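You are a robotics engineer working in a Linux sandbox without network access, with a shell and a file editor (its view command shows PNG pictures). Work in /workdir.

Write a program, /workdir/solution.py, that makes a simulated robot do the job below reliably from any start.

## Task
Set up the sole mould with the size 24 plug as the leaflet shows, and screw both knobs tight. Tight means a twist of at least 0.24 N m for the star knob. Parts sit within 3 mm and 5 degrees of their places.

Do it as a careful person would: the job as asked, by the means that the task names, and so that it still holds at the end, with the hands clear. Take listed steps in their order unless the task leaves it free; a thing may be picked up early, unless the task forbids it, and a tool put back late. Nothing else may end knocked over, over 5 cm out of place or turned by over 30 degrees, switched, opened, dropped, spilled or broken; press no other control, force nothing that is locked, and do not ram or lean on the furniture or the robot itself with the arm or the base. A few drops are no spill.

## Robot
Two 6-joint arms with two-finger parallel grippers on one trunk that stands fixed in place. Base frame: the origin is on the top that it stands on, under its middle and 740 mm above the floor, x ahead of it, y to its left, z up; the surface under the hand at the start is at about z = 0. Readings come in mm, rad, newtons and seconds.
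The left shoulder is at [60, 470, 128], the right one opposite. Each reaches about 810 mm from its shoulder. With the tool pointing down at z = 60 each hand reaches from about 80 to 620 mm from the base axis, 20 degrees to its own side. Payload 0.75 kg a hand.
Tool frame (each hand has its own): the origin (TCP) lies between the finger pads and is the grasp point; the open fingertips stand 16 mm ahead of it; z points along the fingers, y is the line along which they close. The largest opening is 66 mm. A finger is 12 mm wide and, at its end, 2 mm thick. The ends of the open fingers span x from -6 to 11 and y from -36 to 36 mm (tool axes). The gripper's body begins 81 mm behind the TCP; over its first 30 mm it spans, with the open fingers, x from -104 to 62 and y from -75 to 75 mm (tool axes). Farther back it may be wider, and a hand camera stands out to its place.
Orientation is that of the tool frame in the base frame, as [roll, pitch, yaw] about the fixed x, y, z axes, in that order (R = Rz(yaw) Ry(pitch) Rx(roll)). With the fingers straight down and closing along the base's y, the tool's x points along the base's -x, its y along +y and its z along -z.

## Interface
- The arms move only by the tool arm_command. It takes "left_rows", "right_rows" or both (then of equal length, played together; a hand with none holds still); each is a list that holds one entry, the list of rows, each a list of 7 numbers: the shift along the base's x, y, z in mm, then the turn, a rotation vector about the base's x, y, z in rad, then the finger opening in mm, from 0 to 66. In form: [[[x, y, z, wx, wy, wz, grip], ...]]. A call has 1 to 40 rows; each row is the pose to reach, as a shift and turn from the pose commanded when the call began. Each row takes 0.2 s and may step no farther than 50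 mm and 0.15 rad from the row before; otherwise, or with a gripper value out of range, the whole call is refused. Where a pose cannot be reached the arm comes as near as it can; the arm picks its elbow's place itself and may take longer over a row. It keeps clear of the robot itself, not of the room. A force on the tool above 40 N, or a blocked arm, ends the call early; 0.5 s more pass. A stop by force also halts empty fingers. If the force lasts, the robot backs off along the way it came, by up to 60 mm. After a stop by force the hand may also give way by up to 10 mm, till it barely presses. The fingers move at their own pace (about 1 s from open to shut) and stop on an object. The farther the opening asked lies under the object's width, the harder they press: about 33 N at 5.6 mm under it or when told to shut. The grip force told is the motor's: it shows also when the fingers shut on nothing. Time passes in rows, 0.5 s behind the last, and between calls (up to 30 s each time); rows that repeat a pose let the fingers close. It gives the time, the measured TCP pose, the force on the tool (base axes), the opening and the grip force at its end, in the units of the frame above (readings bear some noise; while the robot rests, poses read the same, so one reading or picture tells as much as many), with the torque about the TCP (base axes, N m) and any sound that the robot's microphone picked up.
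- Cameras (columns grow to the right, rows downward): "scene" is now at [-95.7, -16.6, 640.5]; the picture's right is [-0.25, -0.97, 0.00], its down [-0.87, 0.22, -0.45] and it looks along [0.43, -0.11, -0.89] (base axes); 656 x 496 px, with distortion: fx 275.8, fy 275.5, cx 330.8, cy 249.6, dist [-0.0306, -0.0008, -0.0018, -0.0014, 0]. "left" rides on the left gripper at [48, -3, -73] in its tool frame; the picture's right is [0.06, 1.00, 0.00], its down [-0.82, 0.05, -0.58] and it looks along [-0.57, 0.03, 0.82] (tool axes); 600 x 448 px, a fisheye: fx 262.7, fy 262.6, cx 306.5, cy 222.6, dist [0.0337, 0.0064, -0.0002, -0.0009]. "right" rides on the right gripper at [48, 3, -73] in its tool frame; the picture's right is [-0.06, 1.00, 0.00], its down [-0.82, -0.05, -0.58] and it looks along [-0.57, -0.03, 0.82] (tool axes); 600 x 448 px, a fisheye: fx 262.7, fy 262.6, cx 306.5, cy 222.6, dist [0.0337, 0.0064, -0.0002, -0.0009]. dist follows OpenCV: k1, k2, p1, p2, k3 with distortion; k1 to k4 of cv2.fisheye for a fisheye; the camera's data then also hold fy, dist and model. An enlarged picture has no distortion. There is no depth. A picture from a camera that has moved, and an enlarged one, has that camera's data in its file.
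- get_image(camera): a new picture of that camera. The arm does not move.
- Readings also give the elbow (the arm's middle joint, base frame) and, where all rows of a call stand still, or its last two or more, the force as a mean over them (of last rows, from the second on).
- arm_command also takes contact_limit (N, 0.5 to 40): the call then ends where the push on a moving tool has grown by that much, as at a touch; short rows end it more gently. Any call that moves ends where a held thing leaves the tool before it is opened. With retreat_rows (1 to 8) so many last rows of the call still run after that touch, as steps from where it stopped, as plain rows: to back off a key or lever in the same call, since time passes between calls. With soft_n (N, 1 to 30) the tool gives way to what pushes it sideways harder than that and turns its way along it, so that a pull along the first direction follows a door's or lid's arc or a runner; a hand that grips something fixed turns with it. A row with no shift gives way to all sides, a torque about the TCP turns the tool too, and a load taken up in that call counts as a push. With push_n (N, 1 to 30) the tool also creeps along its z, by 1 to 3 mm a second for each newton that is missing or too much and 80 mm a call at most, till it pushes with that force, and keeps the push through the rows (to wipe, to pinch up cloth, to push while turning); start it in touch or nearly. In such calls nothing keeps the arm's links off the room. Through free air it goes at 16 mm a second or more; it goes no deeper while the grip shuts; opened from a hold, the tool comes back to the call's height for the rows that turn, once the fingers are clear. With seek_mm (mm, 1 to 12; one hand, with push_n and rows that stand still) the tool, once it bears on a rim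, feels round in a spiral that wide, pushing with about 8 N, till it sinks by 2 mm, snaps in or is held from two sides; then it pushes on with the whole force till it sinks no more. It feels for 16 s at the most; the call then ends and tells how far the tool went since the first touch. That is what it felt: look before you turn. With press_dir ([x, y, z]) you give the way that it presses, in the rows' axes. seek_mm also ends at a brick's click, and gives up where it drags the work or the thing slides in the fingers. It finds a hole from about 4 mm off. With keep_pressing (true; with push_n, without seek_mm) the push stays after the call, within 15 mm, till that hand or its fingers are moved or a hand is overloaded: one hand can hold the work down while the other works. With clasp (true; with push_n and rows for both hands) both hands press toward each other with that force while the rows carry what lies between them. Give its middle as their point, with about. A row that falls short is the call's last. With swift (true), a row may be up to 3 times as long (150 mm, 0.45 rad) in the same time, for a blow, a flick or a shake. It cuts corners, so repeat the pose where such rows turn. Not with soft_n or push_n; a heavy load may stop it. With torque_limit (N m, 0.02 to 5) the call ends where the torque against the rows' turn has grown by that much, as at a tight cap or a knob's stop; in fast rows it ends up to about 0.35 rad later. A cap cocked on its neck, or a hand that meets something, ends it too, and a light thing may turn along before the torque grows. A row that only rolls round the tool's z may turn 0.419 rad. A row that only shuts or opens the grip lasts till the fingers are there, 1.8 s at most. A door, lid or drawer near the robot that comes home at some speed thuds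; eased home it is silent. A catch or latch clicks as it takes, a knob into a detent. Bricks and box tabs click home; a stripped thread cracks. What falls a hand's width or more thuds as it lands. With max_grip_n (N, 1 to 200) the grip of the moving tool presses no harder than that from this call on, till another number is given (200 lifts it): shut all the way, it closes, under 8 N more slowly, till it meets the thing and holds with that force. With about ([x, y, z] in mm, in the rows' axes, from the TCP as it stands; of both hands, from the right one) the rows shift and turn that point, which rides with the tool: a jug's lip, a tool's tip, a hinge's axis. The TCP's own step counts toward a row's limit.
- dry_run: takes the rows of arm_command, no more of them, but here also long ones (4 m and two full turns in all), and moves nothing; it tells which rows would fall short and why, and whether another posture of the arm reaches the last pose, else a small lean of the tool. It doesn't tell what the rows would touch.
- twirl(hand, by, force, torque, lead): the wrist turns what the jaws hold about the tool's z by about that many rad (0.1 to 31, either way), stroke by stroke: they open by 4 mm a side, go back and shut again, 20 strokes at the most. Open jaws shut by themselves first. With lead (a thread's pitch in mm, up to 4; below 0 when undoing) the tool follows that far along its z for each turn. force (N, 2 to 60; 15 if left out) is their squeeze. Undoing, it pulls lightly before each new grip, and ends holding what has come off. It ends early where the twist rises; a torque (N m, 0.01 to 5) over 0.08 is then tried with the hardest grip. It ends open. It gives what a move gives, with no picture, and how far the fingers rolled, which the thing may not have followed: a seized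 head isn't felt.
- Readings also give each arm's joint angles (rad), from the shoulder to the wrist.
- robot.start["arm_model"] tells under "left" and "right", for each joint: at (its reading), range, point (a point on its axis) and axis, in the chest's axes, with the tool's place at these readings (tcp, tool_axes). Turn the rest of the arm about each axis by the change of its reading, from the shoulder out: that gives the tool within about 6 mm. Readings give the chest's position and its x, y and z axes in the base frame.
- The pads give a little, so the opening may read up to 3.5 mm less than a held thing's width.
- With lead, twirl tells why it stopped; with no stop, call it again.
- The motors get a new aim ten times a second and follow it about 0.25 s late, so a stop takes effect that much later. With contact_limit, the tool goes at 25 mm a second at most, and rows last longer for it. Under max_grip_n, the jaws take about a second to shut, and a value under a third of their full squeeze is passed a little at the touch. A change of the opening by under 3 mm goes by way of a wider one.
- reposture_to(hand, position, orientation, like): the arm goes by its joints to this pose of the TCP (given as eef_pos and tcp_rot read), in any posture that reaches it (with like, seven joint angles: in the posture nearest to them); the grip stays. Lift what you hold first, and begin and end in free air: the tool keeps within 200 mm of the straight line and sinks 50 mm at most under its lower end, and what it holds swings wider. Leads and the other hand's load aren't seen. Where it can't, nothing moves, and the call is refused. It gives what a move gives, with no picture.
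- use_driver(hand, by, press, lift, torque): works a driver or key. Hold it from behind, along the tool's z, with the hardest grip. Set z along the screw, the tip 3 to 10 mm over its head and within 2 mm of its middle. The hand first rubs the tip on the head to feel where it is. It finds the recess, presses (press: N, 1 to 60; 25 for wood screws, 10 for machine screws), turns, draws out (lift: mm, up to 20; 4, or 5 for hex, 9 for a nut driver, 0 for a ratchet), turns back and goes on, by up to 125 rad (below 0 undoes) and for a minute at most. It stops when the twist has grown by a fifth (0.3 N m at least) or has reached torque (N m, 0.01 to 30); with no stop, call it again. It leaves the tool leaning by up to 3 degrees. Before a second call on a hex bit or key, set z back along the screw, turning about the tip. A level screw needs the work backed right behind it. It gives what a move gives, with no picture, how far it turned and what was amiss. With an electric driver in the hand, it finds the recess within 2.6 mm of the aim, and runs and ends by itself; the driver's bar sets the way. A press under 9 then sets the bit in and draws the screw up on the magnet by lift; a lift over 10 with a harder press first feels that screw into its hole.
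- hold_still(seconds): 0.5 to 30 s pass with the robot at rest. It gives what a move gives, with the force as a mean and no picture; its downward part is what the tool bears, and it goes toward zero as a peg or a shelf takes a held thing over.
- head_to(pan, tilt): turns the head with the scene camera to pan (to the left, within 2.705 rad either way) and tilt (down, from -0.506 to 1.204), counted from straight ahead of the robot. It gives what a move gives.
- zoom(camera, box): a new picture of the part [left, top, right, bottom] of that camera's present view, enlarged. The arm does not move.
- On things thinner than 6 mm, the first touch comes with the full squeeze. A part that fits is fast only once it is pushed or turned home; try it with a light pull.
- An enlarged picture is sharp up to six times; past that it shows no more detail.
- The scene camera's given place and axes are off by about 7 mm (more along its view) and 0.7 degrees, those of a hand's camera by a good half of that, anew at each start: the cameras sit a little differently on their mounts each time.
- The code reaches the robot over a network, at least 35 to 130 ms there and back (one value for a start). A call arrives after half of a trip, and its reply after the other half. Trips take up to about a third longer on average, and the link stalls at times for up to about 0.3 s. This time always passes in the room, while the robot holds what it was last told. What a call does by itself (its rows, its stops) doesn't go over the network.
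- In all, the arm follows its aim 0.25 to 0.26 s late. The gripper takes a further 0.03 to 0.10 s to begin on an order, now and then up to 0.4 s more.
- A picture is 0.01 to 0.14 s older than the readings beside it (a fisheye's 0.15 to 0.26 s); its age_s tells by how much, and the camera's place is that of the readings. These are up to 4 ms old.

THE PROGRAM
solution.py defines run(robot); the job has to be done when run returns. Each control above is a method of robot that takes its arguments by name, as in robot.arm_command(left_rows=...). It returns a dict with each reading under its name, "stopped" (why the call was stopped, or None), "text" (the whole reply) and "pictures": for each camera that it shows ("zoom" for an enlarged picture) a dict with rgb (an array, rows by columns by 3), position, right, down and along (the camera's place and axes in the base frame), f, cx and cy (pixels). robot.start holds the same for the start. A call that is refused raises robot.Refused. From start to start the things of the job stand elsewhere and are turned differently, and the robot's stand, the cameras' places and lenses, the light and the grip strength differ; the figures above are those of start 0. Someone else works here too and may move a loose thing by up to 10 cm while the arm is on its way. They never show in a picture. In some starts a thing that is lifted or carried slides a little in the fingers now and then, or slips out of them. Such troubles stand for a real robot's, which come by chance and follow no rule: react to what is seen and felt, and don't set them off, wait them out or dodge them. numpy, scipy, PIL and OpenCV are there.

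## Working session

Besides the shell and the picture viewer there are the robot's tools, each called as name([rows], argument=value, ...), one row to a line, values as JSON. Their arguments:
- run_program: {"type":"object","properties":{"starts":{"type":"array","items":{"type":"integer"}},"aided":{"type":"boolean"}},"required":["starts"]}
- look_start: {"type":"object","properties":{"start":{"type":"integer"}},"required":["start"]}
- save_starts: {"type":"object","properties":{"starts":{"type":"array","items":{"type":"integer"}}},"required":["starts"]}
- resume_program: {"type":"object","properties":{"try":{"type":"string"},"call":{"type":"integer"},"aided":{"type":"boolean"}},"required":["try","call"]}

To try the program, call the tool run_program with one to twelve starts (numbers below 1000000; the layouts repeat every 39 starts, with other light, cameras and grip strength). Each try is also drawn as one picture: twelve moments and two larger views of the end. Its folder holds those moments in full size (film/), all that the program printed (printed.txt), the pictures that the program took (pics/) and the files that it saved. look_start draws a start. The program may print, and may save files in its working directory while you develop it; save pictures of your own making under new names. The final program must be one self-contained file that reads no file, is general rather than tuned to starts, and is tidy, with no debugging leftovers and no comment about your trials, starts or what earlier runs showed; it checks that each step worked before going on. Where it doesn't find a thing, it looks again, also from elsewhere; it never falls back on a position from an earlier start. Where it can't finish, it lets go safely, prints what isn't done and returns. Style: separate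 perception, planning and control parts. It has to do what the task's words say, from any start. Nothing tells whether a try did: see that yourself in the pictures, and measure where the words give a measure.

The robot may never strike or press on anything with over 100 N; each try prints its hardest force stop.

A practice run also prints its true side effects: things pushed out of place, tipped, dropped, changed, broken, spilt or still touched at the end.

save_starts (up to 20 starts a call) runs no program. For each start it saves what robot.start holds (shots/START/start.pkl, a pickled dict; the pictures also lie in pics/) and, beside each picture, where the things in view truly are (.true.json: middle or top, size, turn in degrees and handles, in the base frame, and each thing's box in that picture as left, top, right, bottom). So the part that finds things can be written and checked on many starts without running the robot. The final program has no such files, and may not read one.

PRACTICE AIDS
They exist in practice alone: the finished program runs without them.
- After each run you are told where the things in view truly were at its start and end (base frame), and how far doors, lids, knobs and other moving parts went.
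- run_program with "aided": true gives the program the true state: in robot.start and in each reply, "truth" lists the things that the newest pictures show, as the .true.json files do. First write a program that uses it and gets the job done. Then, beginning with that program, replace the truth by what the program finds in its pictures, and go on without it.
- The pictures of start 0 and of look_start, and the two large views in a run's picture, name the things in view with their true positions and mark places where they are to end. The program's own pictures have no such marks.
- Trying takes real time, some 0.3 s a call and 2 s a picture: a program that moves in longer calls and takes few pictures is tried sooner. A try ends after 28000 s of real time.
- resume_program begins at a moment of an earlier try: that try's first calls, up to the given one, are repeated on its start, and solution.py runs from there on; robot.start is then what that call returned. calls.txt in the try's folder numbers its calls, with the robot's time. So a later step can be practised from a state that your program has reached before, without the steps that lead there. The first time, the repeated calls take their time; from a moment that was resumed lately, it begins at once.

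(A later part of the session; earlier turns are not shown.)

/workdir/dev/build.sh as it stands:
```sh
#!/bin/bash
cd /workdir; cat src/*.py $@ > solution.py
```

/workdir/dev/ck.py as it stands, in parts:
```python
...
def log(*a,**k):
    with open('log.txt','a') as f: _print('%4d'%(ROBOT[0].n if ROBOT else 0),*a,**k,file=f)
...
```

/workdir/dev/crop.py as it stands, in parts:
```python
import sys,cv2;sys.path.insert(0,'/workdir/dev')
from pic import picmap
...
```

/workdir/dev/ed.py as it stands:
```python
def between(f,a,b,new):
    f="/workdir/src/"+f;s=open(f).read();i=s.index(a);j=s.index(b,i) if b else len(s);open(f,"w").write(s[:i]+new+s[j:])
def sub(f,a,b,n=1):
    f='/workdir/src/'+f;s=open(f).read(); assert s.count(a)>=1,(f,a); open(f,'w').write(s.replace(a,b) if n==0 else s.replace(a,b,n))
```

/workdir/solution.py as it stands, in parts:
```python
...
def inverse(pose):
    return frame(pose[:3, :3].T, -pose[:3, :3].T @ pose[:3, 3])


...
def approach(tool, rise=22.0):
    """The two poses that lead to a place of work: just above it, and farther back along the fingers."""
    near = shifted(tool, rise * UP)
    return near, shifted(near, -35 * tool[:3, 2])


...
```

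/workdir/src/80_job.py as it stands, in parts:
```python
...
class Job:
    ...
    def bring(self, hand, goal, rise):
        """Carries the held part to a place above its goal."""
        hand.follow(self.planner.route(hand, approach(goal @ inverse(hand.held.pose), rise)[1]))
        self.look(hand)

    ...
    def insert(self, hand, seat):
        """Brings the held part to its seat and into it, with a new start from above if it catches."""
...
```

```bash
cd /workdir; head -14 runs/038_start3/log.txt | cut -c1-170; cat runs/038_start3/printed.txt | head -5
```

```text
 520 knob 1.39 [0.96]
 521 knob 1.36 [0.98]
 522 plug 1.44 [0.95]
 522 {23: (0.97, -88.1), 24: (0.76, -94.2), 25: (0.89, -89.6)}
 523 plug 1.43 [0.94]
 523 {23: (0.88, -88.5), 24: (0.74, -85.2), 25: (0.97, -90.1)}
 524 tin 1.03 [0.7]
 524 MOVE knob right 0.0 0 0.0 0.0 True [ 307. -449.    0.] [ 345. -108.]
 527   settle 1 [ 0.7  0.3  0.2  0.1 -0.2  0.2] knob 0.96/83 tin 0.97/18
 529   settle 1 [ 0.1  0.1  0.   0.1  0.  -0. ] knob 0.97/109
 532   at [ 0.1 -0.1  0.4  0.1 -0.  -0.3]
 533   gripped 34.3 34.5 29.5
 535   held 0.81 [ 0.3 -0.2  0.3  0.2  1.9  0.2]
 535   settle 1 [ 0.2  0.3  0.2  0.  -0.1  0.1] 
```

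View /workdir/runs/038_start3/film.png

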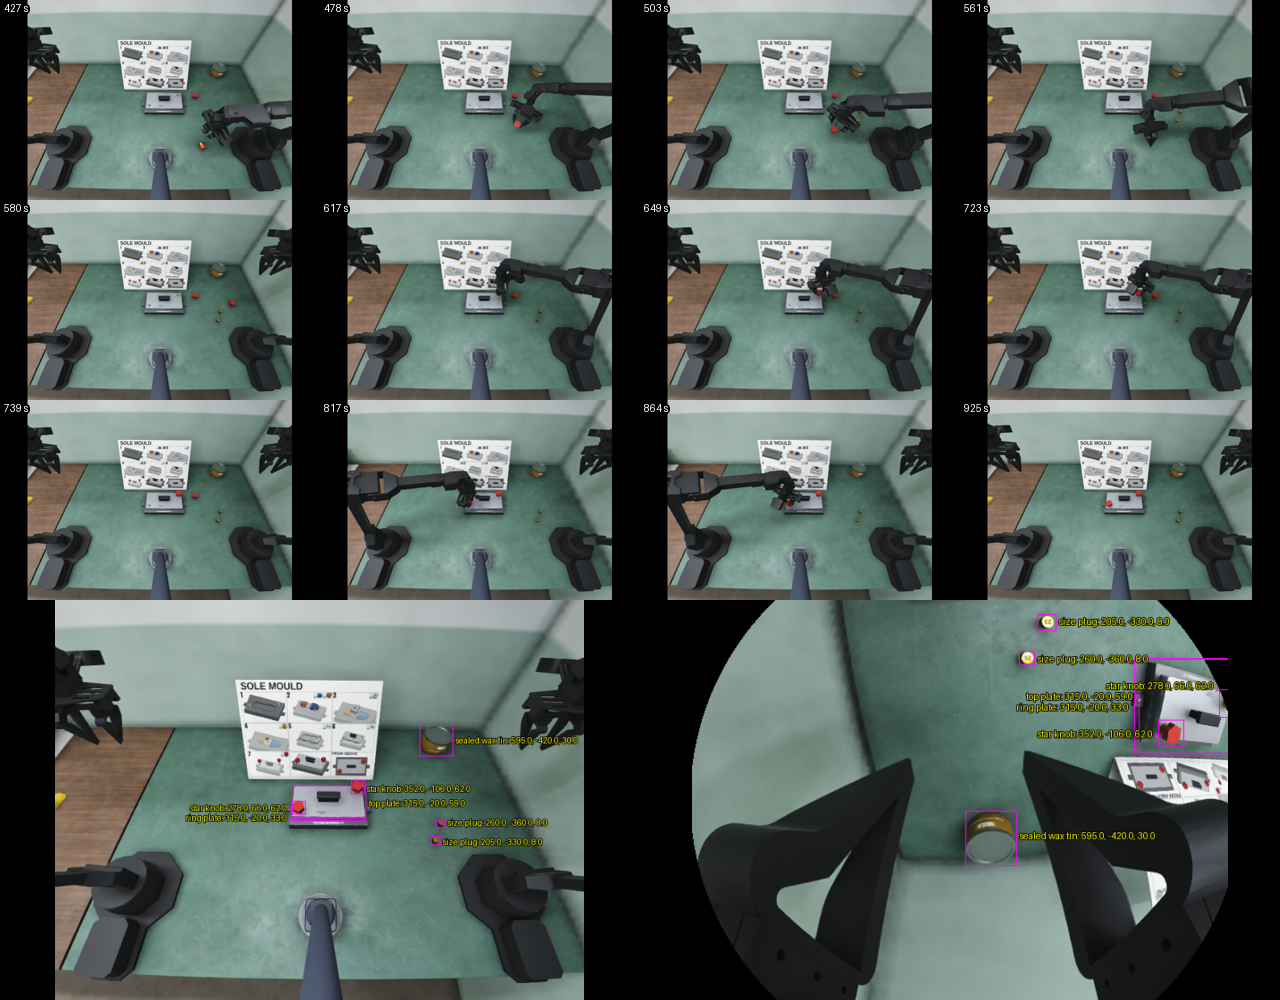

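```bash
cd /workdir; python3 - <<'E'
import sys;sys.path.insert(0,'/workdir/dev')
from ed import sub
sub('80_job.py','approach(goal @ inverse(hand.held.pose), rise)[1]))','approach(goal @ inverse(hand.held.pose), rise)[1]), pace=25)')
E
dev/build.sh dev/ck.py; python3 -c "import ast;ast.parse(open('solution.py').read())"
```

```text
(no output)
```

run_program(starts=[10,12,13,14,15,16,17,18,19,20], aided=true)

```text
start 10: the program ran to its end; ended at 653 s after 530 calls; force stops 0; side effects: none; picture: runs/039_start10/film.png
truly, at the start (base frame, mm): heel insert middle [60.0, 107.0, 8.0], turned 16.0 degrees; waist insert middle [234.0, 52.0, 8.0], turned -128.0 degrees; toe insert middle [305.0, 245.0, 8.0], turned -80.0 degrees; size plug middle [466.0, -361.0, 8.0], turned 7.0 degrees; ring plate middle [429.0, 187.0, 7.0], turned -97.0 degrees; top plate middle [175.0, -158.0, 22.0], turned -95.0 degrees; star knob middle [286.0, -322.0, 14.0], turned 117.0 degrees; star knob middle [467.0, -505.0, 14.0], turned 66.0 degrees; mould leaflet middle [630.0, -90.0, 133.0], turned -91.0 degrees; size plug middle [255.0, -380.0, 8.0], turned -90.0 degrees; size plug middle [310.0, -410.0, 8.0], turned -90.0 degrees
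truly, at the end (base frame, mm): heel insert middle [364.0, -17.0, 26.0], turned -91.0 degrees; waist insert middle [363.0, -61.0, 26.0], turned -90.0 degrees; toe insert middle [364.0, -114.0, 26.0], turned -90.0 degrees; size plug middle [364.0, -60.0, 26.0], turned -92.0 degrees; ring plate middle [365.0, -70.0, 33.0], turned -90.0 degrees; top plate middle [365.0, -71.0, 59.0], turned -90.0 degrees; star knob middle [402.0, -156.0, 62.0], turned 72.0 degrees; star knob middle [328.0, 16.0, 62.0], turned 43.0 degrees; size plug middle [310.0, -410.0, 8.0], turned -90.0 degrees; size plug middle [255.0, -380.0, 8.0], turned -90.0 degrees

start 12: the program ran to its end; ended at 759 s after 563 calls; force stops 0; side effects: none; picture: runs/039_start12/film.png
truly, at the start (base frame, mm): heel insert middle [219.0, 134.0, 8.0], turned 13.0 degrees; waist insert middle [487.0, 93.0, 8.0], turned 24.0 degrees; toe insert middle [324.0, 220.0, 8.0], turned -97.0 degrees; size plug middle [223.0, -240.0, 8.0], turned -165.0 degrees; ring plate middle [321.0, 426.0, 7.0], turned 24.0 degrees; top plate middle [449.0, -217.0, 22.0], turned -97.0 degrees; star knob middle [168.0, -294.0, 14.0], turned -172.0 degrees; star knob middle [296.0, -169.0, 14.0], turned -17.0 degrees; size plug middle [255.0, -280.0, 8.0], turned -90.0 degrees; size plug middle [310.0, -310.0, 8.0], turned -90.0 degrees; mould leaflet middle [634.0, 30.0, 133.0], turned -90.0 degrees
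truly, at the end (base frame, mm): heel insert middle [364.0, 84.0, 26.0], turned -91.0 degrees; waist insert middle [364.0, 40.0, 26.0], turned -90.0 degrees; toe insert middle [364.0, -14.0, 26.0], turned -90.0 degrees; size plug middle [364.0, 41.0, 26.0], turned -93.0 degrees; ring plate middle [365.0, 30.0, 33.0], turned -90.0 degrees; top plate middle [365.0, 31.0, 59.0], turned -90.0 degrees; star knob middle [328.0, 116.0, 62.0], turned 72.0 degrees; star knob middle [402.0, -56.0, 62.0], turned -47.0 degrees; size plug middle [310.0, -310.0, 8.0], turned -90.0 degrees; size plug middle [255.0, -280.0, 8.0], turned -90.0 degrees
  33 Setback: the heel insert is not where it was
 100 Setback: the left arm was stopped: stopped in row 6 (left hand): the held thing left the tool; the commanded p

start 13: the program ran to its end; ended at 734 s after 535 calls; force stops 1, the hardest at 40 N; side effects: none; picture: runs/039_start13/film.png
truly, at the start (base frame, mm): heel insert middle [209.0, -94.0, 8.0], turned 29.0 degrees; waist insert middle [295.0, 107.0, 8.0], turned -154.0 degrees; toe insert middle [281.0, 336.0, 8.0], turned 143.0 degrees; size plug middle [226.0, -318.0, 8.0], turned -155.0 degrees; ring plate middle [547.0, 292.0, 7.0], turned 91.0 degrees; top plate middle [443.0, -328.0, 22.0], turned -95.0 degrees; star knob middle [256.0, -223.0, 14.0], turned 139.0 degrees; star knob middle [219.0, 81.0, 14.0], turned 112.0 degrees; mould leaflet middle [634.0, -70.0, 133.0], turned -90.0 degrees; size plug middle [255.0, -380.0, 8.0], turned -90.0 degrees; size plug middle [310.0, -410.0, 8.0], turned -90.0 degrees
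truly, at the end (base frame, mm): waist insert middle [363.0, -60.0, 26.0], turned -90.0 degrees; toe insert middle [365.0, -114.0, 26.0], turned -90.0 degrees; size plug middle [364.0, -59.0, 26.0], turned -93.0 degrees; ring plate middle [365.0, -70.0, 33.0], turned -90.0 degrees; top plate middle [365.0, -70.0, 59.0], turned -90.0 degrees; star knob middle [402.0, -156.0, 62.0], turned 71.0 degrees; star knob middle [328.0, 16.0, 62.0], turned 14.0 degrees; size plug middle [310.0, -410.0, 8.0], turned -90.0 degrees; size plug middle [255.0, -380.0, 8.0], turned -90.0 degrees
 162 Setback: the size 24 plug is not where it was
 270 Setback: the left arm was stopped: stopped in row 6 (left hand): the force on the tool passed its limit at 40

start 14: the program ran to its end; ended at 696 s after 546 calls; force stops 0; side effects: none; picture: runs/039_start14/film.png
truly, at the start (base frame, mm): heel insert middle [60.0, 103.0, 8.0], turned -180.0 degrees; waist insert middle [247.0, 56.0, 8.0], turned 121.0 degrees; toe insert middle [338.0, 341.0, 8.0], turned -118.0 degrees; size plug middle [242.0, -197.0, 8.0], turned 32.0 degrees; ring plate middle [406.0, 186.0, 7.0], turned 175.0 degrees; top plate middle [437.0, -363.0, 22.0], turned 82.0 degrees; star knob middle [222.0, -76.0, 14.0], turned -34.0 degrees; star knob middle [120.0, -323.0, 14.0], turned -61.0 degrees; mould leaflet middle [634.0, -70.0, 133.0], turned -90.0 degrees; size plug middle [255.0, -380.0, 8.0], turned -90.0 degrees
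truly, at the end (base frame, mm): heel insert middle [364.0, -16.0, 26.0], turned -90.0 degrees; waist insert middle [364.0, -60.0, 26.0], turned -90.0 degrees; toe insert middle [365.0, -114.0, 26.0], turned -90.0 degrees; size plug middle [364.0, -59.0, 26.0], turned -90.0 degrees; ring plate middle [365.0, -70.0, 33.0], turned -90.0 degrees; top plate middle [364.0, -70.0, 59.0], turned -90.0 degrees; star knob middle [402.0, -156.0, 62.0], turned -108.0 degrees; star knob middle [328.0, 16.0, 62.0], turned -169.0 degrees; size plug middle [310.0, -410.0, 8.0], turned -90.0 degrees; size plug middle [255.0, -380.0, 8.0], turned -90.0 degrees
 408 Setback: the fingers missed the star knob
 432 Setback: the fingers missed the star knob

start 15: the program ran to its end; ended at 744 s after 589 calls; force stops 0; side effects: none; picture: runs/039_start15/film.png
truly, at the start (base frame, mm): heel insert middle [316.0, 233.0, 8.0], turned -15.0 degrees; waist insert middle [156.0, 202.0, 8.0], turned -22.0 degrees; toe insert middle [274.0, 466.0, 8.0], turned 4.0 degrees; size plug middle [155.0, -379.0, 8.0], turned -71.0 degrees; ring plate middle [508.0, 302.0, 7.0], turned 7.0 degrees; top plate middle [414.0, -410.0, 22.0], turned -95.0 degrees; star knob middle [315.0, -203.0, 14.0], turned 169.0 degrees; star knob middle [98.0, -316.0, 14.0], turned -106.0 degrees; mould leaflet middle [573.0, -4.0, 133.0], turned -80.0 degrees; size plug middle [255.0, -330.0, 8.0], turned -90.0 degrees; size plug middle [310.0, -360.0, 8.0], turned -90.0 degrees
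truly, at the end (base frame, mm): heel insert middle [365.0, 34.0, 26.0], turned -91.0 degrees; waist insert middle [363.0, -9.0, 26.0], turned -90.0 degrees; toe insert middle [365.0, -64.0, 26.0], turned -90.0 degrees; size plug middle [364.0, -8.0, 26.0], turned -89.0 degrees; ring plate middle [365.0, -21.0, 33.0], turned -90.0 degrees; top plate middle [365.0, -20.0, 59.0], turned -90.0 degrees; star knob middle [402.0, -106.0, 62.0], turned 132.0 degrees; star knob middle [328.0, 66.0, 62.0], turned 133.0 degrees; size plug middle [310.0, -360.0, 8.0], turned -90.0 degrees; size plug middle [255.0, -330.0, 8.0], turned -90.0 degrees
 174 Setback: the fingers missed the size 24 plug

start 16: the program ran to its end; ended at 915 s after 709 calls; force stops 1, the hardest at 40 N; side effects: none; picture: runs/039_start16/film.png
truly, at the start (base frame, mm): heel insert middle [441.0, 110.0, 8.0], turned -90.0 degrees; waist insert middle [176.0, -87.0, 8.0], turned 112.0 degrees; toe insert middle [219.0, 408.0, 8.0], turned 113.0 degrees; size plug middle [248.0, -61.0, 8.0], turned -157.0 degrees; ring plate middle [459.0, 284.0, 7.0], turned -110.0 degrees; top plate middle [396.0, -382.0, 22.0], turned 92.0 degrees; star knob middle [466.0, -19.0, 14.0], turned 102.0 degrees; star knob middle [297.0, -258.0, 14.0], turned -176.0 degrees; mould leaflet middle [604.0, -124.0, 133.0], turned -90.0 degrees; size plug middle [255.0, -380.0, 8.0], turned -90.0 degrees; size plug middle [310.0, -410.0, 8.0], turned -90.0 degrees
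truly, at the end (base frame, mm): ring plate middle [365.0, -70.0, 33.0], turned -90.0 degrees; top plate middle [365.0, -70.0, 59.0], turned -90.0 degrees; star knob middle [328.0, 16.0, 62.0], turned 12.0 degrees; star knob middle [402.0, -156.0, 62.0], turned 72.0 degrees; size plug middle [310.0, -410.0, 8.0], turned -90.0 degrees; size plug middle [255.0, -380.0, 8.0], turned -90.0 degrees
 248 Setback: the left arm was stopped: stopped (left hand): the arm was blocked; the commanded pose is now the mea
 254 While letting go: the left arm was stopped: stopped in row 6 (left hand): the force on the tool passed its lim
 518 Setback: the star knob has slipped

start 17: the program ran to its end; ended at 694 s after 564 calls; force stops 0; side effects: none; picture: runs/039_start17/film.png
truly, at the start (base frame, mm): heel insert middle [223.0, 134.0, 8.0], turned 51.0 degrees; waist insert middle [102.0, 264.0, 8.0], turned 36.0 degrees; toe insert middle [310.0, 384.0, 8.0], turned -104.0 degrees; size plug middle [298.0, -244.0, 8.0], turned 105.0 degrees; ring plate middle [452.0, 305.0, 7.0], turned 84.0 degrees; top plate middle [436.0, -290.0, 22.0], turned -94.0 degrees; star knob middle [279.0, -423.0, 14.0], turned 128.0 degrees; star knob middle [95.0, -241.0, 14.0], turned 121.0 degrees; size plug middle [255.0, -280.0, 8.0], turned -90.0 degrees; mould leaflet middle [632.0, 30.0, 133.0], turned -90.0 degrees; size plug middle [310.0, -310.0, 8.0], turned -90.0 degrees
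truly, at the end (base frame, mm): heel insert middle [364.0, 84.0, 26.0], turned -90.0 degrees; waist insert middle [363.0, 39.0, 26.0], turned -90.0 degrees; toe insert middle [365.0, -15.0, 26.0], turned -90.0 degrees; size plug middle [363.0, 40.0, 26.0], turned -93.0 degrees; ring plate middle [365.0, 30.0, 33.0], turned -90.0 degrees; top plate middle [365.0, 31.0, 59.0], turned -90.0 degrees; star knob middle [402.0, -56.0, 62.0], turned 13.0 degrees; star knob middle [328.0, 116.0, 62.0], turned 12.0 degrees; size plug middle [310.0, -310.0, 8.0], turned -90.0 degrees; size plug middle [255.0, -280.0, 8.0], turned -90.0 degrees

start 18: the program ran to its end; ended at 399 s after 354 calls; force stops 0; side effects: none; picture: runs/039_start18/film.png
truly, at the start (base frame, mm): heel insert middle [237.0, 58.0, 8.0], turned -81.0 degrees; waist insert middle [416.0, 298.0, 8.0], turned -39.0 degrees; toe insert middle [235.0, 178.0, 8.0], turned -76.0 degrees; size plug middle [145.0, 107.0, 8.0], turned 64.0 degrees; ring plate middle [533.0, 380.0, 7.0], turned -95.0 degrees; top plate middle [443.0, -412.0, 22.0], turned 101.0 degrees; star knob middle [468.0, -194.0, 14.0], turned -157.0 degrees; star knob middle [189.0, -380.0, 14.0], turned -37.0 degrees; mould leaflet middle [631.0, -33.0, 133.0], turned -90.0 degrees; size plug middle [255.0, -280.0, 8.0], turned -90.0 degrees; size plug middle [310.0, -310.0, 8.0], turned -90.0 degrees
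truly, at the end (base frame, mm): heel insert middle [365.0, 85.0, 26.0], turned -90.0 degrees; waist insert middle [363.0, 42.0, 26.0], turned -89.0 degrees; toe insert middle [365.0, -14.0, 26.0], turned -90.0 degrees; size plug middle [364.0, 43.0, 26.0], turned -90.0 degrees; ring plate middle [533.0, 380.0, 7.0], turned -95.0 degrees; top plate middle [443.0, -412.0, 22.0], turned 101.0 degrees; star knob middle [468.0, -194.0, 14.0], turned -157.0 degrees; star knob middle [189.0, -380.0, 14.0], turned -37.0 degrees; size plug middle [310.0, -310.0, 8.0], turned -90.0 degrees; size plug middle [255.0, -280.0, 8.0], turned -90.0 degrees
  43 Setback: the left arm was stopped: stopped in row 7 (left hand): the held thing left the tool; the commanded p
 230 Setback: the size 24 plug does not sit in its place
 258 Setback: the size 24 plug is out of reach
 282 Setback: the size 24 plug is out of reach
 306 Setback: the size 24 plug is out of reach
 330 Setback: the size 24 plug is out of reach
 354 Setback: the size 24 plug is out of reach
 354 Not done: size 24 plug, ring plate, top plate, star knob, star knob

start 19: the program ran to its end; ended at 721 s after 547 calls; force stops 0; side effects: none; picture: runs/039_start19/film.png
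truly, at the start (base frame, mm): heel insert middle [181.0, -41.0, 8.0], turned -39.0 degrees; waist insert middle [145.0, 350.0, 8.0], turned 155.0 degrees; toe insert middle [150.0, 224.0, 8.0], turned 18.0 degrees; size plug middle [221.0, -183.0, 8.0], turned 17.0 degrees; ring plate middle [424.0, 244.0, 7.0], turned 97.0 degrees; top plate middle [415.0, -331.0, 22.0], turned 78.0 degrees; star knob middle [487.0, -25.0, 14.0], turned -32.0 degrees; star knob middle [106.0, -10.0, 14.0], turned 30.0 degrees; mould leaflet middle [631.0, -107.0, 133.0], turned -90.0 degrees; size plug middle [255.0, -330.0, 8.0], turned -90.0 degrees; size plug middle [310.0, -360.0, 8.0], turned -90.0 degrees
truly, at the end (base frame, mm): heel insert middle [364.0, 34.0, 26.0], turned -91.0 degrees; waist insert middle [363.0, -11.0, 26.0], turned -90.0 degrees; toe insert middle [365.0, -64.0, 26.0], turned -90.0 degrees; size plug middle [364.0, -10.0, 26.0], turned -91.0 degrees; ring plate middle [364.0, -20.0, 33.0], turned -90.0 degrees; top plate middle [365.0, -19.0, 59.0], turned -90.0 degrees; star knob middle [402.0, -106.0, 62.0], turned -168.0 degrees; star knob middle [328.0, 66.0, 62.0], turned -49.0 degrees; size plug middle [310.0, -360.0, 8.0], turned -90.0 degrees; size plug middle [255.0, -330.0, 8.0], turned -90.0 degrees
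  86 Setback: the left arm was stopped: stopped in row 13 (left hand): the held thing left the tool; the commanded

start 20: the program ran to its end; ended at 683 s after 562 calls; force stops 0; side effects: none; picture: runs/039_start20/film.png
truly, at the start (base frame, mm): heel insert middle [322.0, 185.0, 8.0], turned -17.0 degrees; waist insert middle [204.0, 6.0, 8.0], turned 61.0 degrees; toe insert middle [212.0, 189.0, 8.0], turned -100.0 degrees; size plug middle [104.0, -168.0, 8.0], turned 114.0 degrees; ring plate middle [299.0, 372.0, 7.0], turned 74.0 degrees; top plate middle [463.0, -451.0, 22.0], turned -180.0 degrees; star knob middle [302.0, -233.0, 14.0], turned 19.0 degrees; star knob middle [177.0, -114.0, 14.0], turned 107.0 degrees; mould leaflet middle [581.0, -66.0, 133.0], turned -81.0 degrees; size plug middle [255.0, -380.0, 8.0], turned -90.0 degrees
truly, at the end (base frame, mm): heel insert middle [364.0, -16.0, 26.0], turned -90.0 degrees; waist insert middle [363.0, -61.0, 26.0], turned -90.0 degrees; toe insert middle [364.0, -114.0, 26.0], turned -90.0 degrees; size plug middle [364.0, -60.0, 26.0], turned -90.0 degrees; ring plate middle [365.0, -70.0, 33.0], turned -90.0 degrees; top plate middle [365.0, -70.0, 59.0], turned -90.0 degrees; star knob middle [328.0, 16.0, 62.0], turned -107.0 degrees; star knob middle [402.0, -156.0, 62.0], turned 13.0 degrees; size plug middle [310.0, -410.0, 8.0], turned -90.0 degrees; size plug middle [255.0, -380.0, 8.0], turned -90.0 degrees
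  33 Setback: the heel insert is not where it was
 241 Setback: the left arm was stopped: stopped in row 13 (left hand): the held thing left the tool; the commanded
```

```bash
cd /workdir; cat > dev/lg.sh <<'E'
#!/bin/bash
# lg.sh run from to [width]
awk -v a=$2 -v b=$3 '$1+0>=a && $1+0<=b' /workdir/runs/$1/log.txt | grep -v "^ *[0-9]* \(ring\|top\|tin\|plug\|knob\|heel\|toe\|waist\|mould\) [01]" | cut -c1-${4:-150}
E
chmod +x dev/lg.sh; dev/lg.sh 039_start18 213 258; grep -h "Done: size" -B1 runs/039*/log.txt | grep "{"
```

```text
 214   held 0.92 [ 0.   0.2 -0.6  0.3 -0.6 -0. ]
 214 {23: (0.74, 2.7), 24: (0.9, 0.1), 25: (0.72, -3.2)}
 214   settle 1 [-0.1 -0.2 -0.9  0.1  0.2 -0. ] mould 0.89/171 heel 0.93/72 toe 0.91/94 waist 0.85/172
 214     TRUE size  [362.  41.  48.] mine-true [-2.7  6.6 -0.4] yaw -90.0 -89.6
 217   held 0.95 [ 0.  -0.2  0.5 -0.2  0.4  0. ]
 217   settle 1 [-0.1 -0.2  1.5  0.  -0.1 -0. ] mould 0.87/150 heel 0.99/72 toe 0.94/97 waist 0.90/94
 217     TRUE size  [363.  41.  43.] mine-true [-2.4  5.9  1.7] yaw -90.0 -89.5
 217   hover [-0.   0.3 -0.   0.6  0.4  0.2] [ 2. -1.  5.  1. -2. -3.]
 219   hover [-0.1  0.1 -0.3  0.1  0.2  0. ] [ 2. -2.  6.  1. -4. -2.]
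 222   held 0.96 [ 0.   0.  -0.1 -0.   0.1  0. ]
 222   settle 1 [ 0.  -0.3  1.4 -0.1 -0.2 -0.1] mould 0.87/154 heel 0.99/73 toe 0.96/73 waist 0.90/93
 222     TRUE size  [363.  40.  43.] mine-true [-2.2  6.1  2.3] yaw -90.0 -89.7
 222   hover [ 0.3 -0.4  0.6 -0.2 -0.1 -0. ] [ 2. -1.  5.  0. -3. -2.]
 225   held 0.93 [-0.1  0.   0.2  0.1 -0.1 -0. ]
 225   settle 1 [-0.2 -0.4 -0.3 -0.   0.  -0. ] mould 0.92/141 heel 0.98/68 toe 0.96/91 waist 0.90/81
 225     TRUE size  [363.  41.  38.] mine-true [-2.3  5.4  0.5] yaw -90.0 -89.7
 225   rim 15.7 low 13.0 high 13.1 [ 0.1 -0.1 13.  -0.1 -0.1  0. ] 5.1
 226   down [-0.1 -0.6 13.  -0.1 -0.1  0. ] 6.9
 230   settle 1 [-0.1 -0.1 -1.6  0.1  0.1 -0.1] mould 0.78/252 heel 0.89/117 toe 0.97/117 waist 0.47/349
 230 {23: (0.43, 177.9), 24: (0.37, 175.0), 25: (0.35, -170.1)}
 230 Setback: the size 24 plug does not sit in its place
 242 {23: (0.97, -90.5), 24: (0.77, -95.9), 25: (0.88, -91.7)}
 243 {23: (0.88, -88.0), 24: (0.74, -84.3), 25: (0.97, -89.3)}
 245 {23: (0.4, -174.3), 24: (0.45, 13.0), 25: (0.41, -149.3)}
 246 {23: (0.19, 136.0), 24: (0.14, 134.2), 25: (0.16, 147.2)}
 255   settle 1 [ 0.6  0.5 -0.8  0.  -0.  -0. ] mould 0.84/279 heel 0.86/151 toe 0.98/141 waist 0.50/370 plug 0.92/16
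 255 {23: (0.45, -179.5), 24: (0.41, -12.2), 25: (0.38, -98.8)}
 255   rests plug [(1.58, 3.1, -167), (1.43, 0.0, 22), (1.0, 1.6, 57), (0.98, 1.6, 151), (0.93, 1.6, -4)]
 255   face 0.86544555
 255 {23: (0.67, 92.1), 24: (0.87, 85.9), 25: (0.62, 90.2)}
 255   sits plug 3.1 7.1 [-2.4  1.4  5.1 -3.  13.  -0. ]
 258 Setback: the size 24 plug is out of reach
 230 {23: (0.71, 1.5), 24: (0.92, -2.5), 25: (0.68, -3.6)}
 239 {23: (0.75, 2.3), 24: (0.95, -2.1), 25: (0.72, -5.0)}
 211 {23: (0.75, -0.5), 24: (0.93, -4.1), 25: (0.73, -7.4)}
 191 {23: (0.72, 1.7), 24: (0.91, -0.1), 25: (0.7, -1.4)}
 263 {23: (0.74, 2.3), 24: (0.89, 0.5), 25: (0.71, -2.8)}
 202 {23: (0.73, 2.3), 24: (0.9, 0.3), 25: (0.71, -0.5)}
 204 {23: (0.74, 1.7), 24: (0.94, -3.3), 25: (0.72, -6.6)}
 230 {23: (0.69, -3.7), 24: (0.83, -0.9), 25: (0.7, -5.3)}
 218 {23: (0.74, 1.8), 24: (0.93, 0.1), 25: (0.71, -2.6)}
```

```bash
cd /workdir; dev/lg.sh 039_start13 240 300 130 | grep -v "{23"; echo; dev/lg.sh 039_start16 232 290 130 | grep -v "{23"
```

```text
 241   held 0.9 [ 0.  0.  0. -0.  0.  0.]
 241   settle 1 [ 1.1  0.6  0.3  0.1 -0.1  0.1] heel 0.99/36 toe 0.99/32 waist 0.97/93 top 0.89/48 plug 0.87/29
 241     TRUE ring  [364. -69.  75.] mine-true [3.2 5.4 1. ] yaw -91.0 -91.1
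 241   hover [ 0.8  2.1 -6.7  0.9 -0.5 -0.6] [-1. -5. -4.  5.  4. 12.]
 243   hover [-0.3  0.7 -5.5  0.6  0.1  0. ] [-1. -9. -5.  8.  4. 11.]
 246   held 0.92 [ 0.  0.  0. -0.  0.  0.]
 246   settle 1 [ 0.1  0.   0.2 -0.  -0.  -0.1] heel 0.99/33 toe 0.99/33 waist 0.98/89 top 0.97/35 plug 0.86/30
 246     TRUE ring  [363. -70.  77.] mine-true [2.6 4.6 1.2] yaw -90.0 -90.7
 246   hover [-1.   0.2 -4.5  0.2  0.3 -0.3] [ -1. -11.  -6.   7.   4.  12.]
 249   held 0.92 [ 0. -0.  0. -0.  0. -0.]
 249   settle 1 [ 0.8  0.4  0.2 -0.  -0.1  0.1] heel 0.99/33 toe 0.99/33 waist 0.98/91 top 0.98/33 plug 0.86/30
 249     TRUE ring  [364. -70.  78.] mine-true [3.  5.2 0.7] yaw -90.0 -90.5
 249   hover [ 0.5  0.8 -4.   0.3  0.1 -0. ] [ -1. -13.  -6.   7.   4.  13.]
 252   held 0.92 [-0.  0.  0.  0.  0.  0.]
 252   settle 1 [-0.1 -0.  -0.3  0.   0.  -0. ] heel 0.99/31 toe 0.99/35 waist 0.98/89 top 0.99/32 plug 0.87/30
 252     TRUE ring  [363. -72.  83.] mine-true [ 2.8  5.7 -0.3] yaw -90.0 -90.5
 252   hover [-0.8 -0.7 -0.1  0.1  0.2 -0.1] [ -1. -15.  -3.   7.   2.  12.]
 253     descend 44.6 [-0.9 -0.9 44.4 -0.   0.1 -0.1] -3.8
 254     descend 39.2 [-1.6 -0.2 38.6  0.1  0.1 -0.3] -4.5
 255     descend 33.7 [-1.2 -0.7 36.  -0.1  0.1 -0.3] -3.3
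 256     descend 28.2 [ 0.1 -0.4 30.4  0.  -0.2  0. ] -3.7
 257     descend 28.2 [-0.3  0.2 27.4  0.1 -0.1  0.2] -4.3
 258   held 0.93 [-0.  -0.   0.  -0.   0.1  0. ]
 258   settle 1 [-0.3 -0.1 -0.2  0.1  0.  -0.1] mould 0.32/31 heel 0.93/51 toe 0.99/30 waist 0.93/94 top 0.88/64 plug 0.85/30
 258     TRUE ring  [364. -70.  60.] mine-true [ 1.8  4.6 -0.3] yaw -90.0 -90.4
 258   rim 34.2 low 26.6 high 27.8 [-0.7  0.2 27.2  0.2 -0.2  0.1] -4.3
 259     descend 21.8 [-0.2 -0.3 26.   0.1 -0.3 -0.1] -4.1
 260     descend 16.4 [-0.2 -1.5 22.3 -0.6 -0.4 -0.2] -3.1
 261     descend 11.0 [ 0.4 -1.2 18.1 -0.6 -0.3 -0.1] 0.1
 262     descend 5.7 [ 0.5 -1.6 17.2 -1.1  0.4  0.5] 9.3
 263     descend 5.7 [ 0.7 -1.6 17.1 -1.1  0.4  0.7] 8.0
 264     descend 5.7 [ 0.7 -1.6 17.1 -1.1  0.4  0.7] 7.4
 265   held 0.88 [ 0.6 -0.2 -0.6  0.8  0.9  0.5]
 265   settle 1 [-0.4  0.  -0.4 -0.   0.1  0.1] mould 0.49/43 heel 0.84/55 toe 0.98/33 waist 0.96/120 top 0.90/78 plug 0.85/38
 265     TRUE ring  [365. -71.  50.] mine-true [ 2.1  4.5 -0.1] yaw -90.0 -90.5
 265   rim 8.4 low 16.0 high 18.7 [ 0.5 -0.9 17.4 -0.3  0.9 -0. ] 7.4
 267   held 0.82 [ 0.7  0.1  0.6 -0.6  1.5  0.3]
 267   settle 1 [-0.2 -0.7 -0.4  0.   0.   0.1] mould 0.61/63 heel 0.99/44 waist 0.97/73 top 0.88/107 plug 0.79/38
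 267     TRUE ring  [365. -70.  37.] mine-true [1.4 4.5 0. ] yaw -90.0 -90.3
 267   rim 8.4 low 1.3 high 7.7 [-0.   0.2  4.5  1.5 -0.5  0.1] -5.0
 268   down [ 0.6  0.3  3.1 -0.1  0.2 -0. ] -4.5
 270 Setback: the left arm was stopped: stopped in row 6 (left hand): the force on the tool passed its limit at 40 N (the readings
 286 aloft ring [(1.09, np.float64(0.87), array([366., -65.,  26.])), (1.09, np.float64(0.68), array([366., -65.,  26.])), (0.58, 
 291   settle 1 [ 0.4 -0.6  0.  -0.  -0.   0. ] mould 0.91/159 heel 0.88/49 toe 0.94/53 waist 0.94/82 plug 0.86/25 top 0.92/56
 291   inspect ring 0.92 [ 0.5 -0.7 -0.7  0.1  0.3 -0. ]
 291   sits ring -0.2 0.4 [-0.3 -0.1  0.1  0.1  0.1  0.1]
 291 Done: ring plate
 291 CHECKPOINT ck5 291 359.5 real 560
 297 MOVE top right 0.0 0 0.0 0.0 True [ 443. -324.    0.] [367. -66.]
 300   settle 1 [-0.2  0.4 -0.2 -0.1 -0.   0.1] top 0.99/125 plug 0.95/16

 233   held 0.86 [ 0.1  0.   0.1  0.   0.1 -0. ]
 233   settle 1 [ 1.4  0.5 -0.5  0.  -0.1  0.1] top 0.98/33 mould 0.83/36 knob 0.93/22 plug 0.88/18 plug 0.86/18 heel 0.99/36 toe 
 233     TRUE ring  [359. -72.  77.] mine-true [ 2.4 -2.8  2. ] yaw -90.0 -90.1
 233   hover [-2.5 -0.1 -3.7  0.3  0.5  0. ] [-2. -5. -0.  1. -1. -6.]
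 236   held 0.87 [ 0. -0.  0. -0.  0. -0.]
 236   settle 1 [ 1.4  0.4  1.3 -0.1 -0.1  0.2] top 0.92/38 mould 0.96/34 knob 0.97/24 plug 0.90/19 heel 0.99/35 toe 0.99/26 waist
 236     TRUE ring  [361. -71.  74.] mine-true [ 2.7 -3.   4.2] yaw -90.0 -89.9
 236   hover [-0.2  0.8 -4.5  0.3  0.   0.2] [-2. -7. -4.  2.  1. -7.]
 239   held 0.88 [-0.  -0.  -0.   0.   0.1 -0.1]
 239   settle 1 [ 0.7  0.3 -0.3  0.   0.1  0.4] top 0.94/38 mould 0.96/34 knob 0.93/24 plug 0.77/16 plug 0.93/19 heel 0.99/35 toe 
 239     TRUE ring  [361. -71.  76.] mine-true [ 3.2 -2.9  2.2] yaw -90.0 -90.0
 239   hover [ 0.3  0.8 -4.6  0.3  0.2  0.1] [-2. -8. -5.  2.  3. -5.]
 240     descend 39.8 [-1.2 -0.5 39.1 -0.1  0.4  0. ] -4.0
 241     descend 34.0 [-0.7 -0.3 35.4 -0.3  0.1  0. ] -4.5
 242     descend 28.2 [ 0.2 -1.1 32.5 -0.6 -0.2 -0.1] -3.6
 243     descend 28.2 [ 0.3 -1.1 30.3 -0.6 -0.3 -0.2] -2.6
 244     descend 28.2 [ 0.4 -1.2 30.  -0.6 -0.3 -0.2] -2.3
 245   held 0.84 [ 2.4  0.1  0.7  0.3  5.3 -1.5]
 245   settle 1 [-1.9 -0.7 -2.4  0.1  0.3 -0.2] top 0.97/63 mould 0.76/36 knob 0.96/36 plug 0.86/28 plug 0.85/28 heel 0.99/52 toe 
 245     TRUE ring  [362. -71.  59.] mine-true [-0.7 -4.7 -0.4] yaw -89.0 -89.5
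 245   rim 34.2 low 16.9 high 35.4 [-2.7 -0.4 26.1  4.8  0.6  0.7] -2.3
 247   held 0.84 [-0.1 -0.   0.  -0.1 -0.   0. ]
 247   settle 1 [-1.5 -0.1 -1.3  0.2  0.2 -0.2] top 0.99/41 mould 0.85/50 knob 0.97/21 plug 0.91/18 plug 0.93/26 heel 1.00/30 toe 
 247     TRUE ring  [363. -71.  94.] mine-true [-0.4 -3.7 -0.4] yaw -89.0 -89.1
 248 Setback: the left arm was stopped: stopped (left hand): the arm was blocked; the commanded pose is now the measured one
 254 While letting go: the left arm was stopped: stopped in row 6 (left hand): the force on the tool passed its limit at 40 N (the
 261   held 0.85 [ 3.4 -0.2 -0.3  0.9 11.7 -0.2]
 261   settle 1 [-0.5  0.3  0.5 -0.1 -0.1 -0.2] mould 0.86/58 knob 0.94/43
 261     TRUE ring  [226.  83.  84.] mine-true [-0.5 -4.8  0.6] yaw -141.0 -141.1
 264   held 0.9 [ 0.1  0.   0.   0.1  0.1 -0. ]
 264   settle 1 [ 1.5 -1.1  1.2 -0.4 -0.3  0. ] mould 0.91/79 knob 0.92/29
 264     TRUE ring  [209.  79.  30.] mine-true [ 1.9 -6.5  2.4] yaw -142.0 -141.7
 265     descend 20.2 [ 0.2 -0.1 19.5 -0.  -0.3  0.2] -2.8
 266     descend 15.1 [-1.1 -0.6 15.  -0.2  0.1 -0. ] -3.8
 267     descend 9.9 [-1.2 -1.1 10.3 -0.2  0.1 -0.1] -3.2
 268     descend 4.7 [-1.5 -0.5  4.8 -0.2  0.1 -0.2] -3.8
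 269     descend -0.5 [-0.9 -1.   2.8 -0.4  0.  -0.4] 4.8
 270     descend -0.5 [-0.7 -1.7  2.7 -0.6  0.1 -0.1] 10.2
 271     descend -0.5 [-0.5 -2.   2.8 -0.7  0.2  0. ] 11.7
 285 MOVE ring right 0.05 0 0.0 0.0 True [202.  76.   0.] [364. -75.]
 289   settle 1 [-1.1 -0.2 -0.8 -0.2  0.1 -0.2] mould 0.95/130 heel 0.94/19 toe 0.98/23 waist 0.94/22 ring 0.91/302
```

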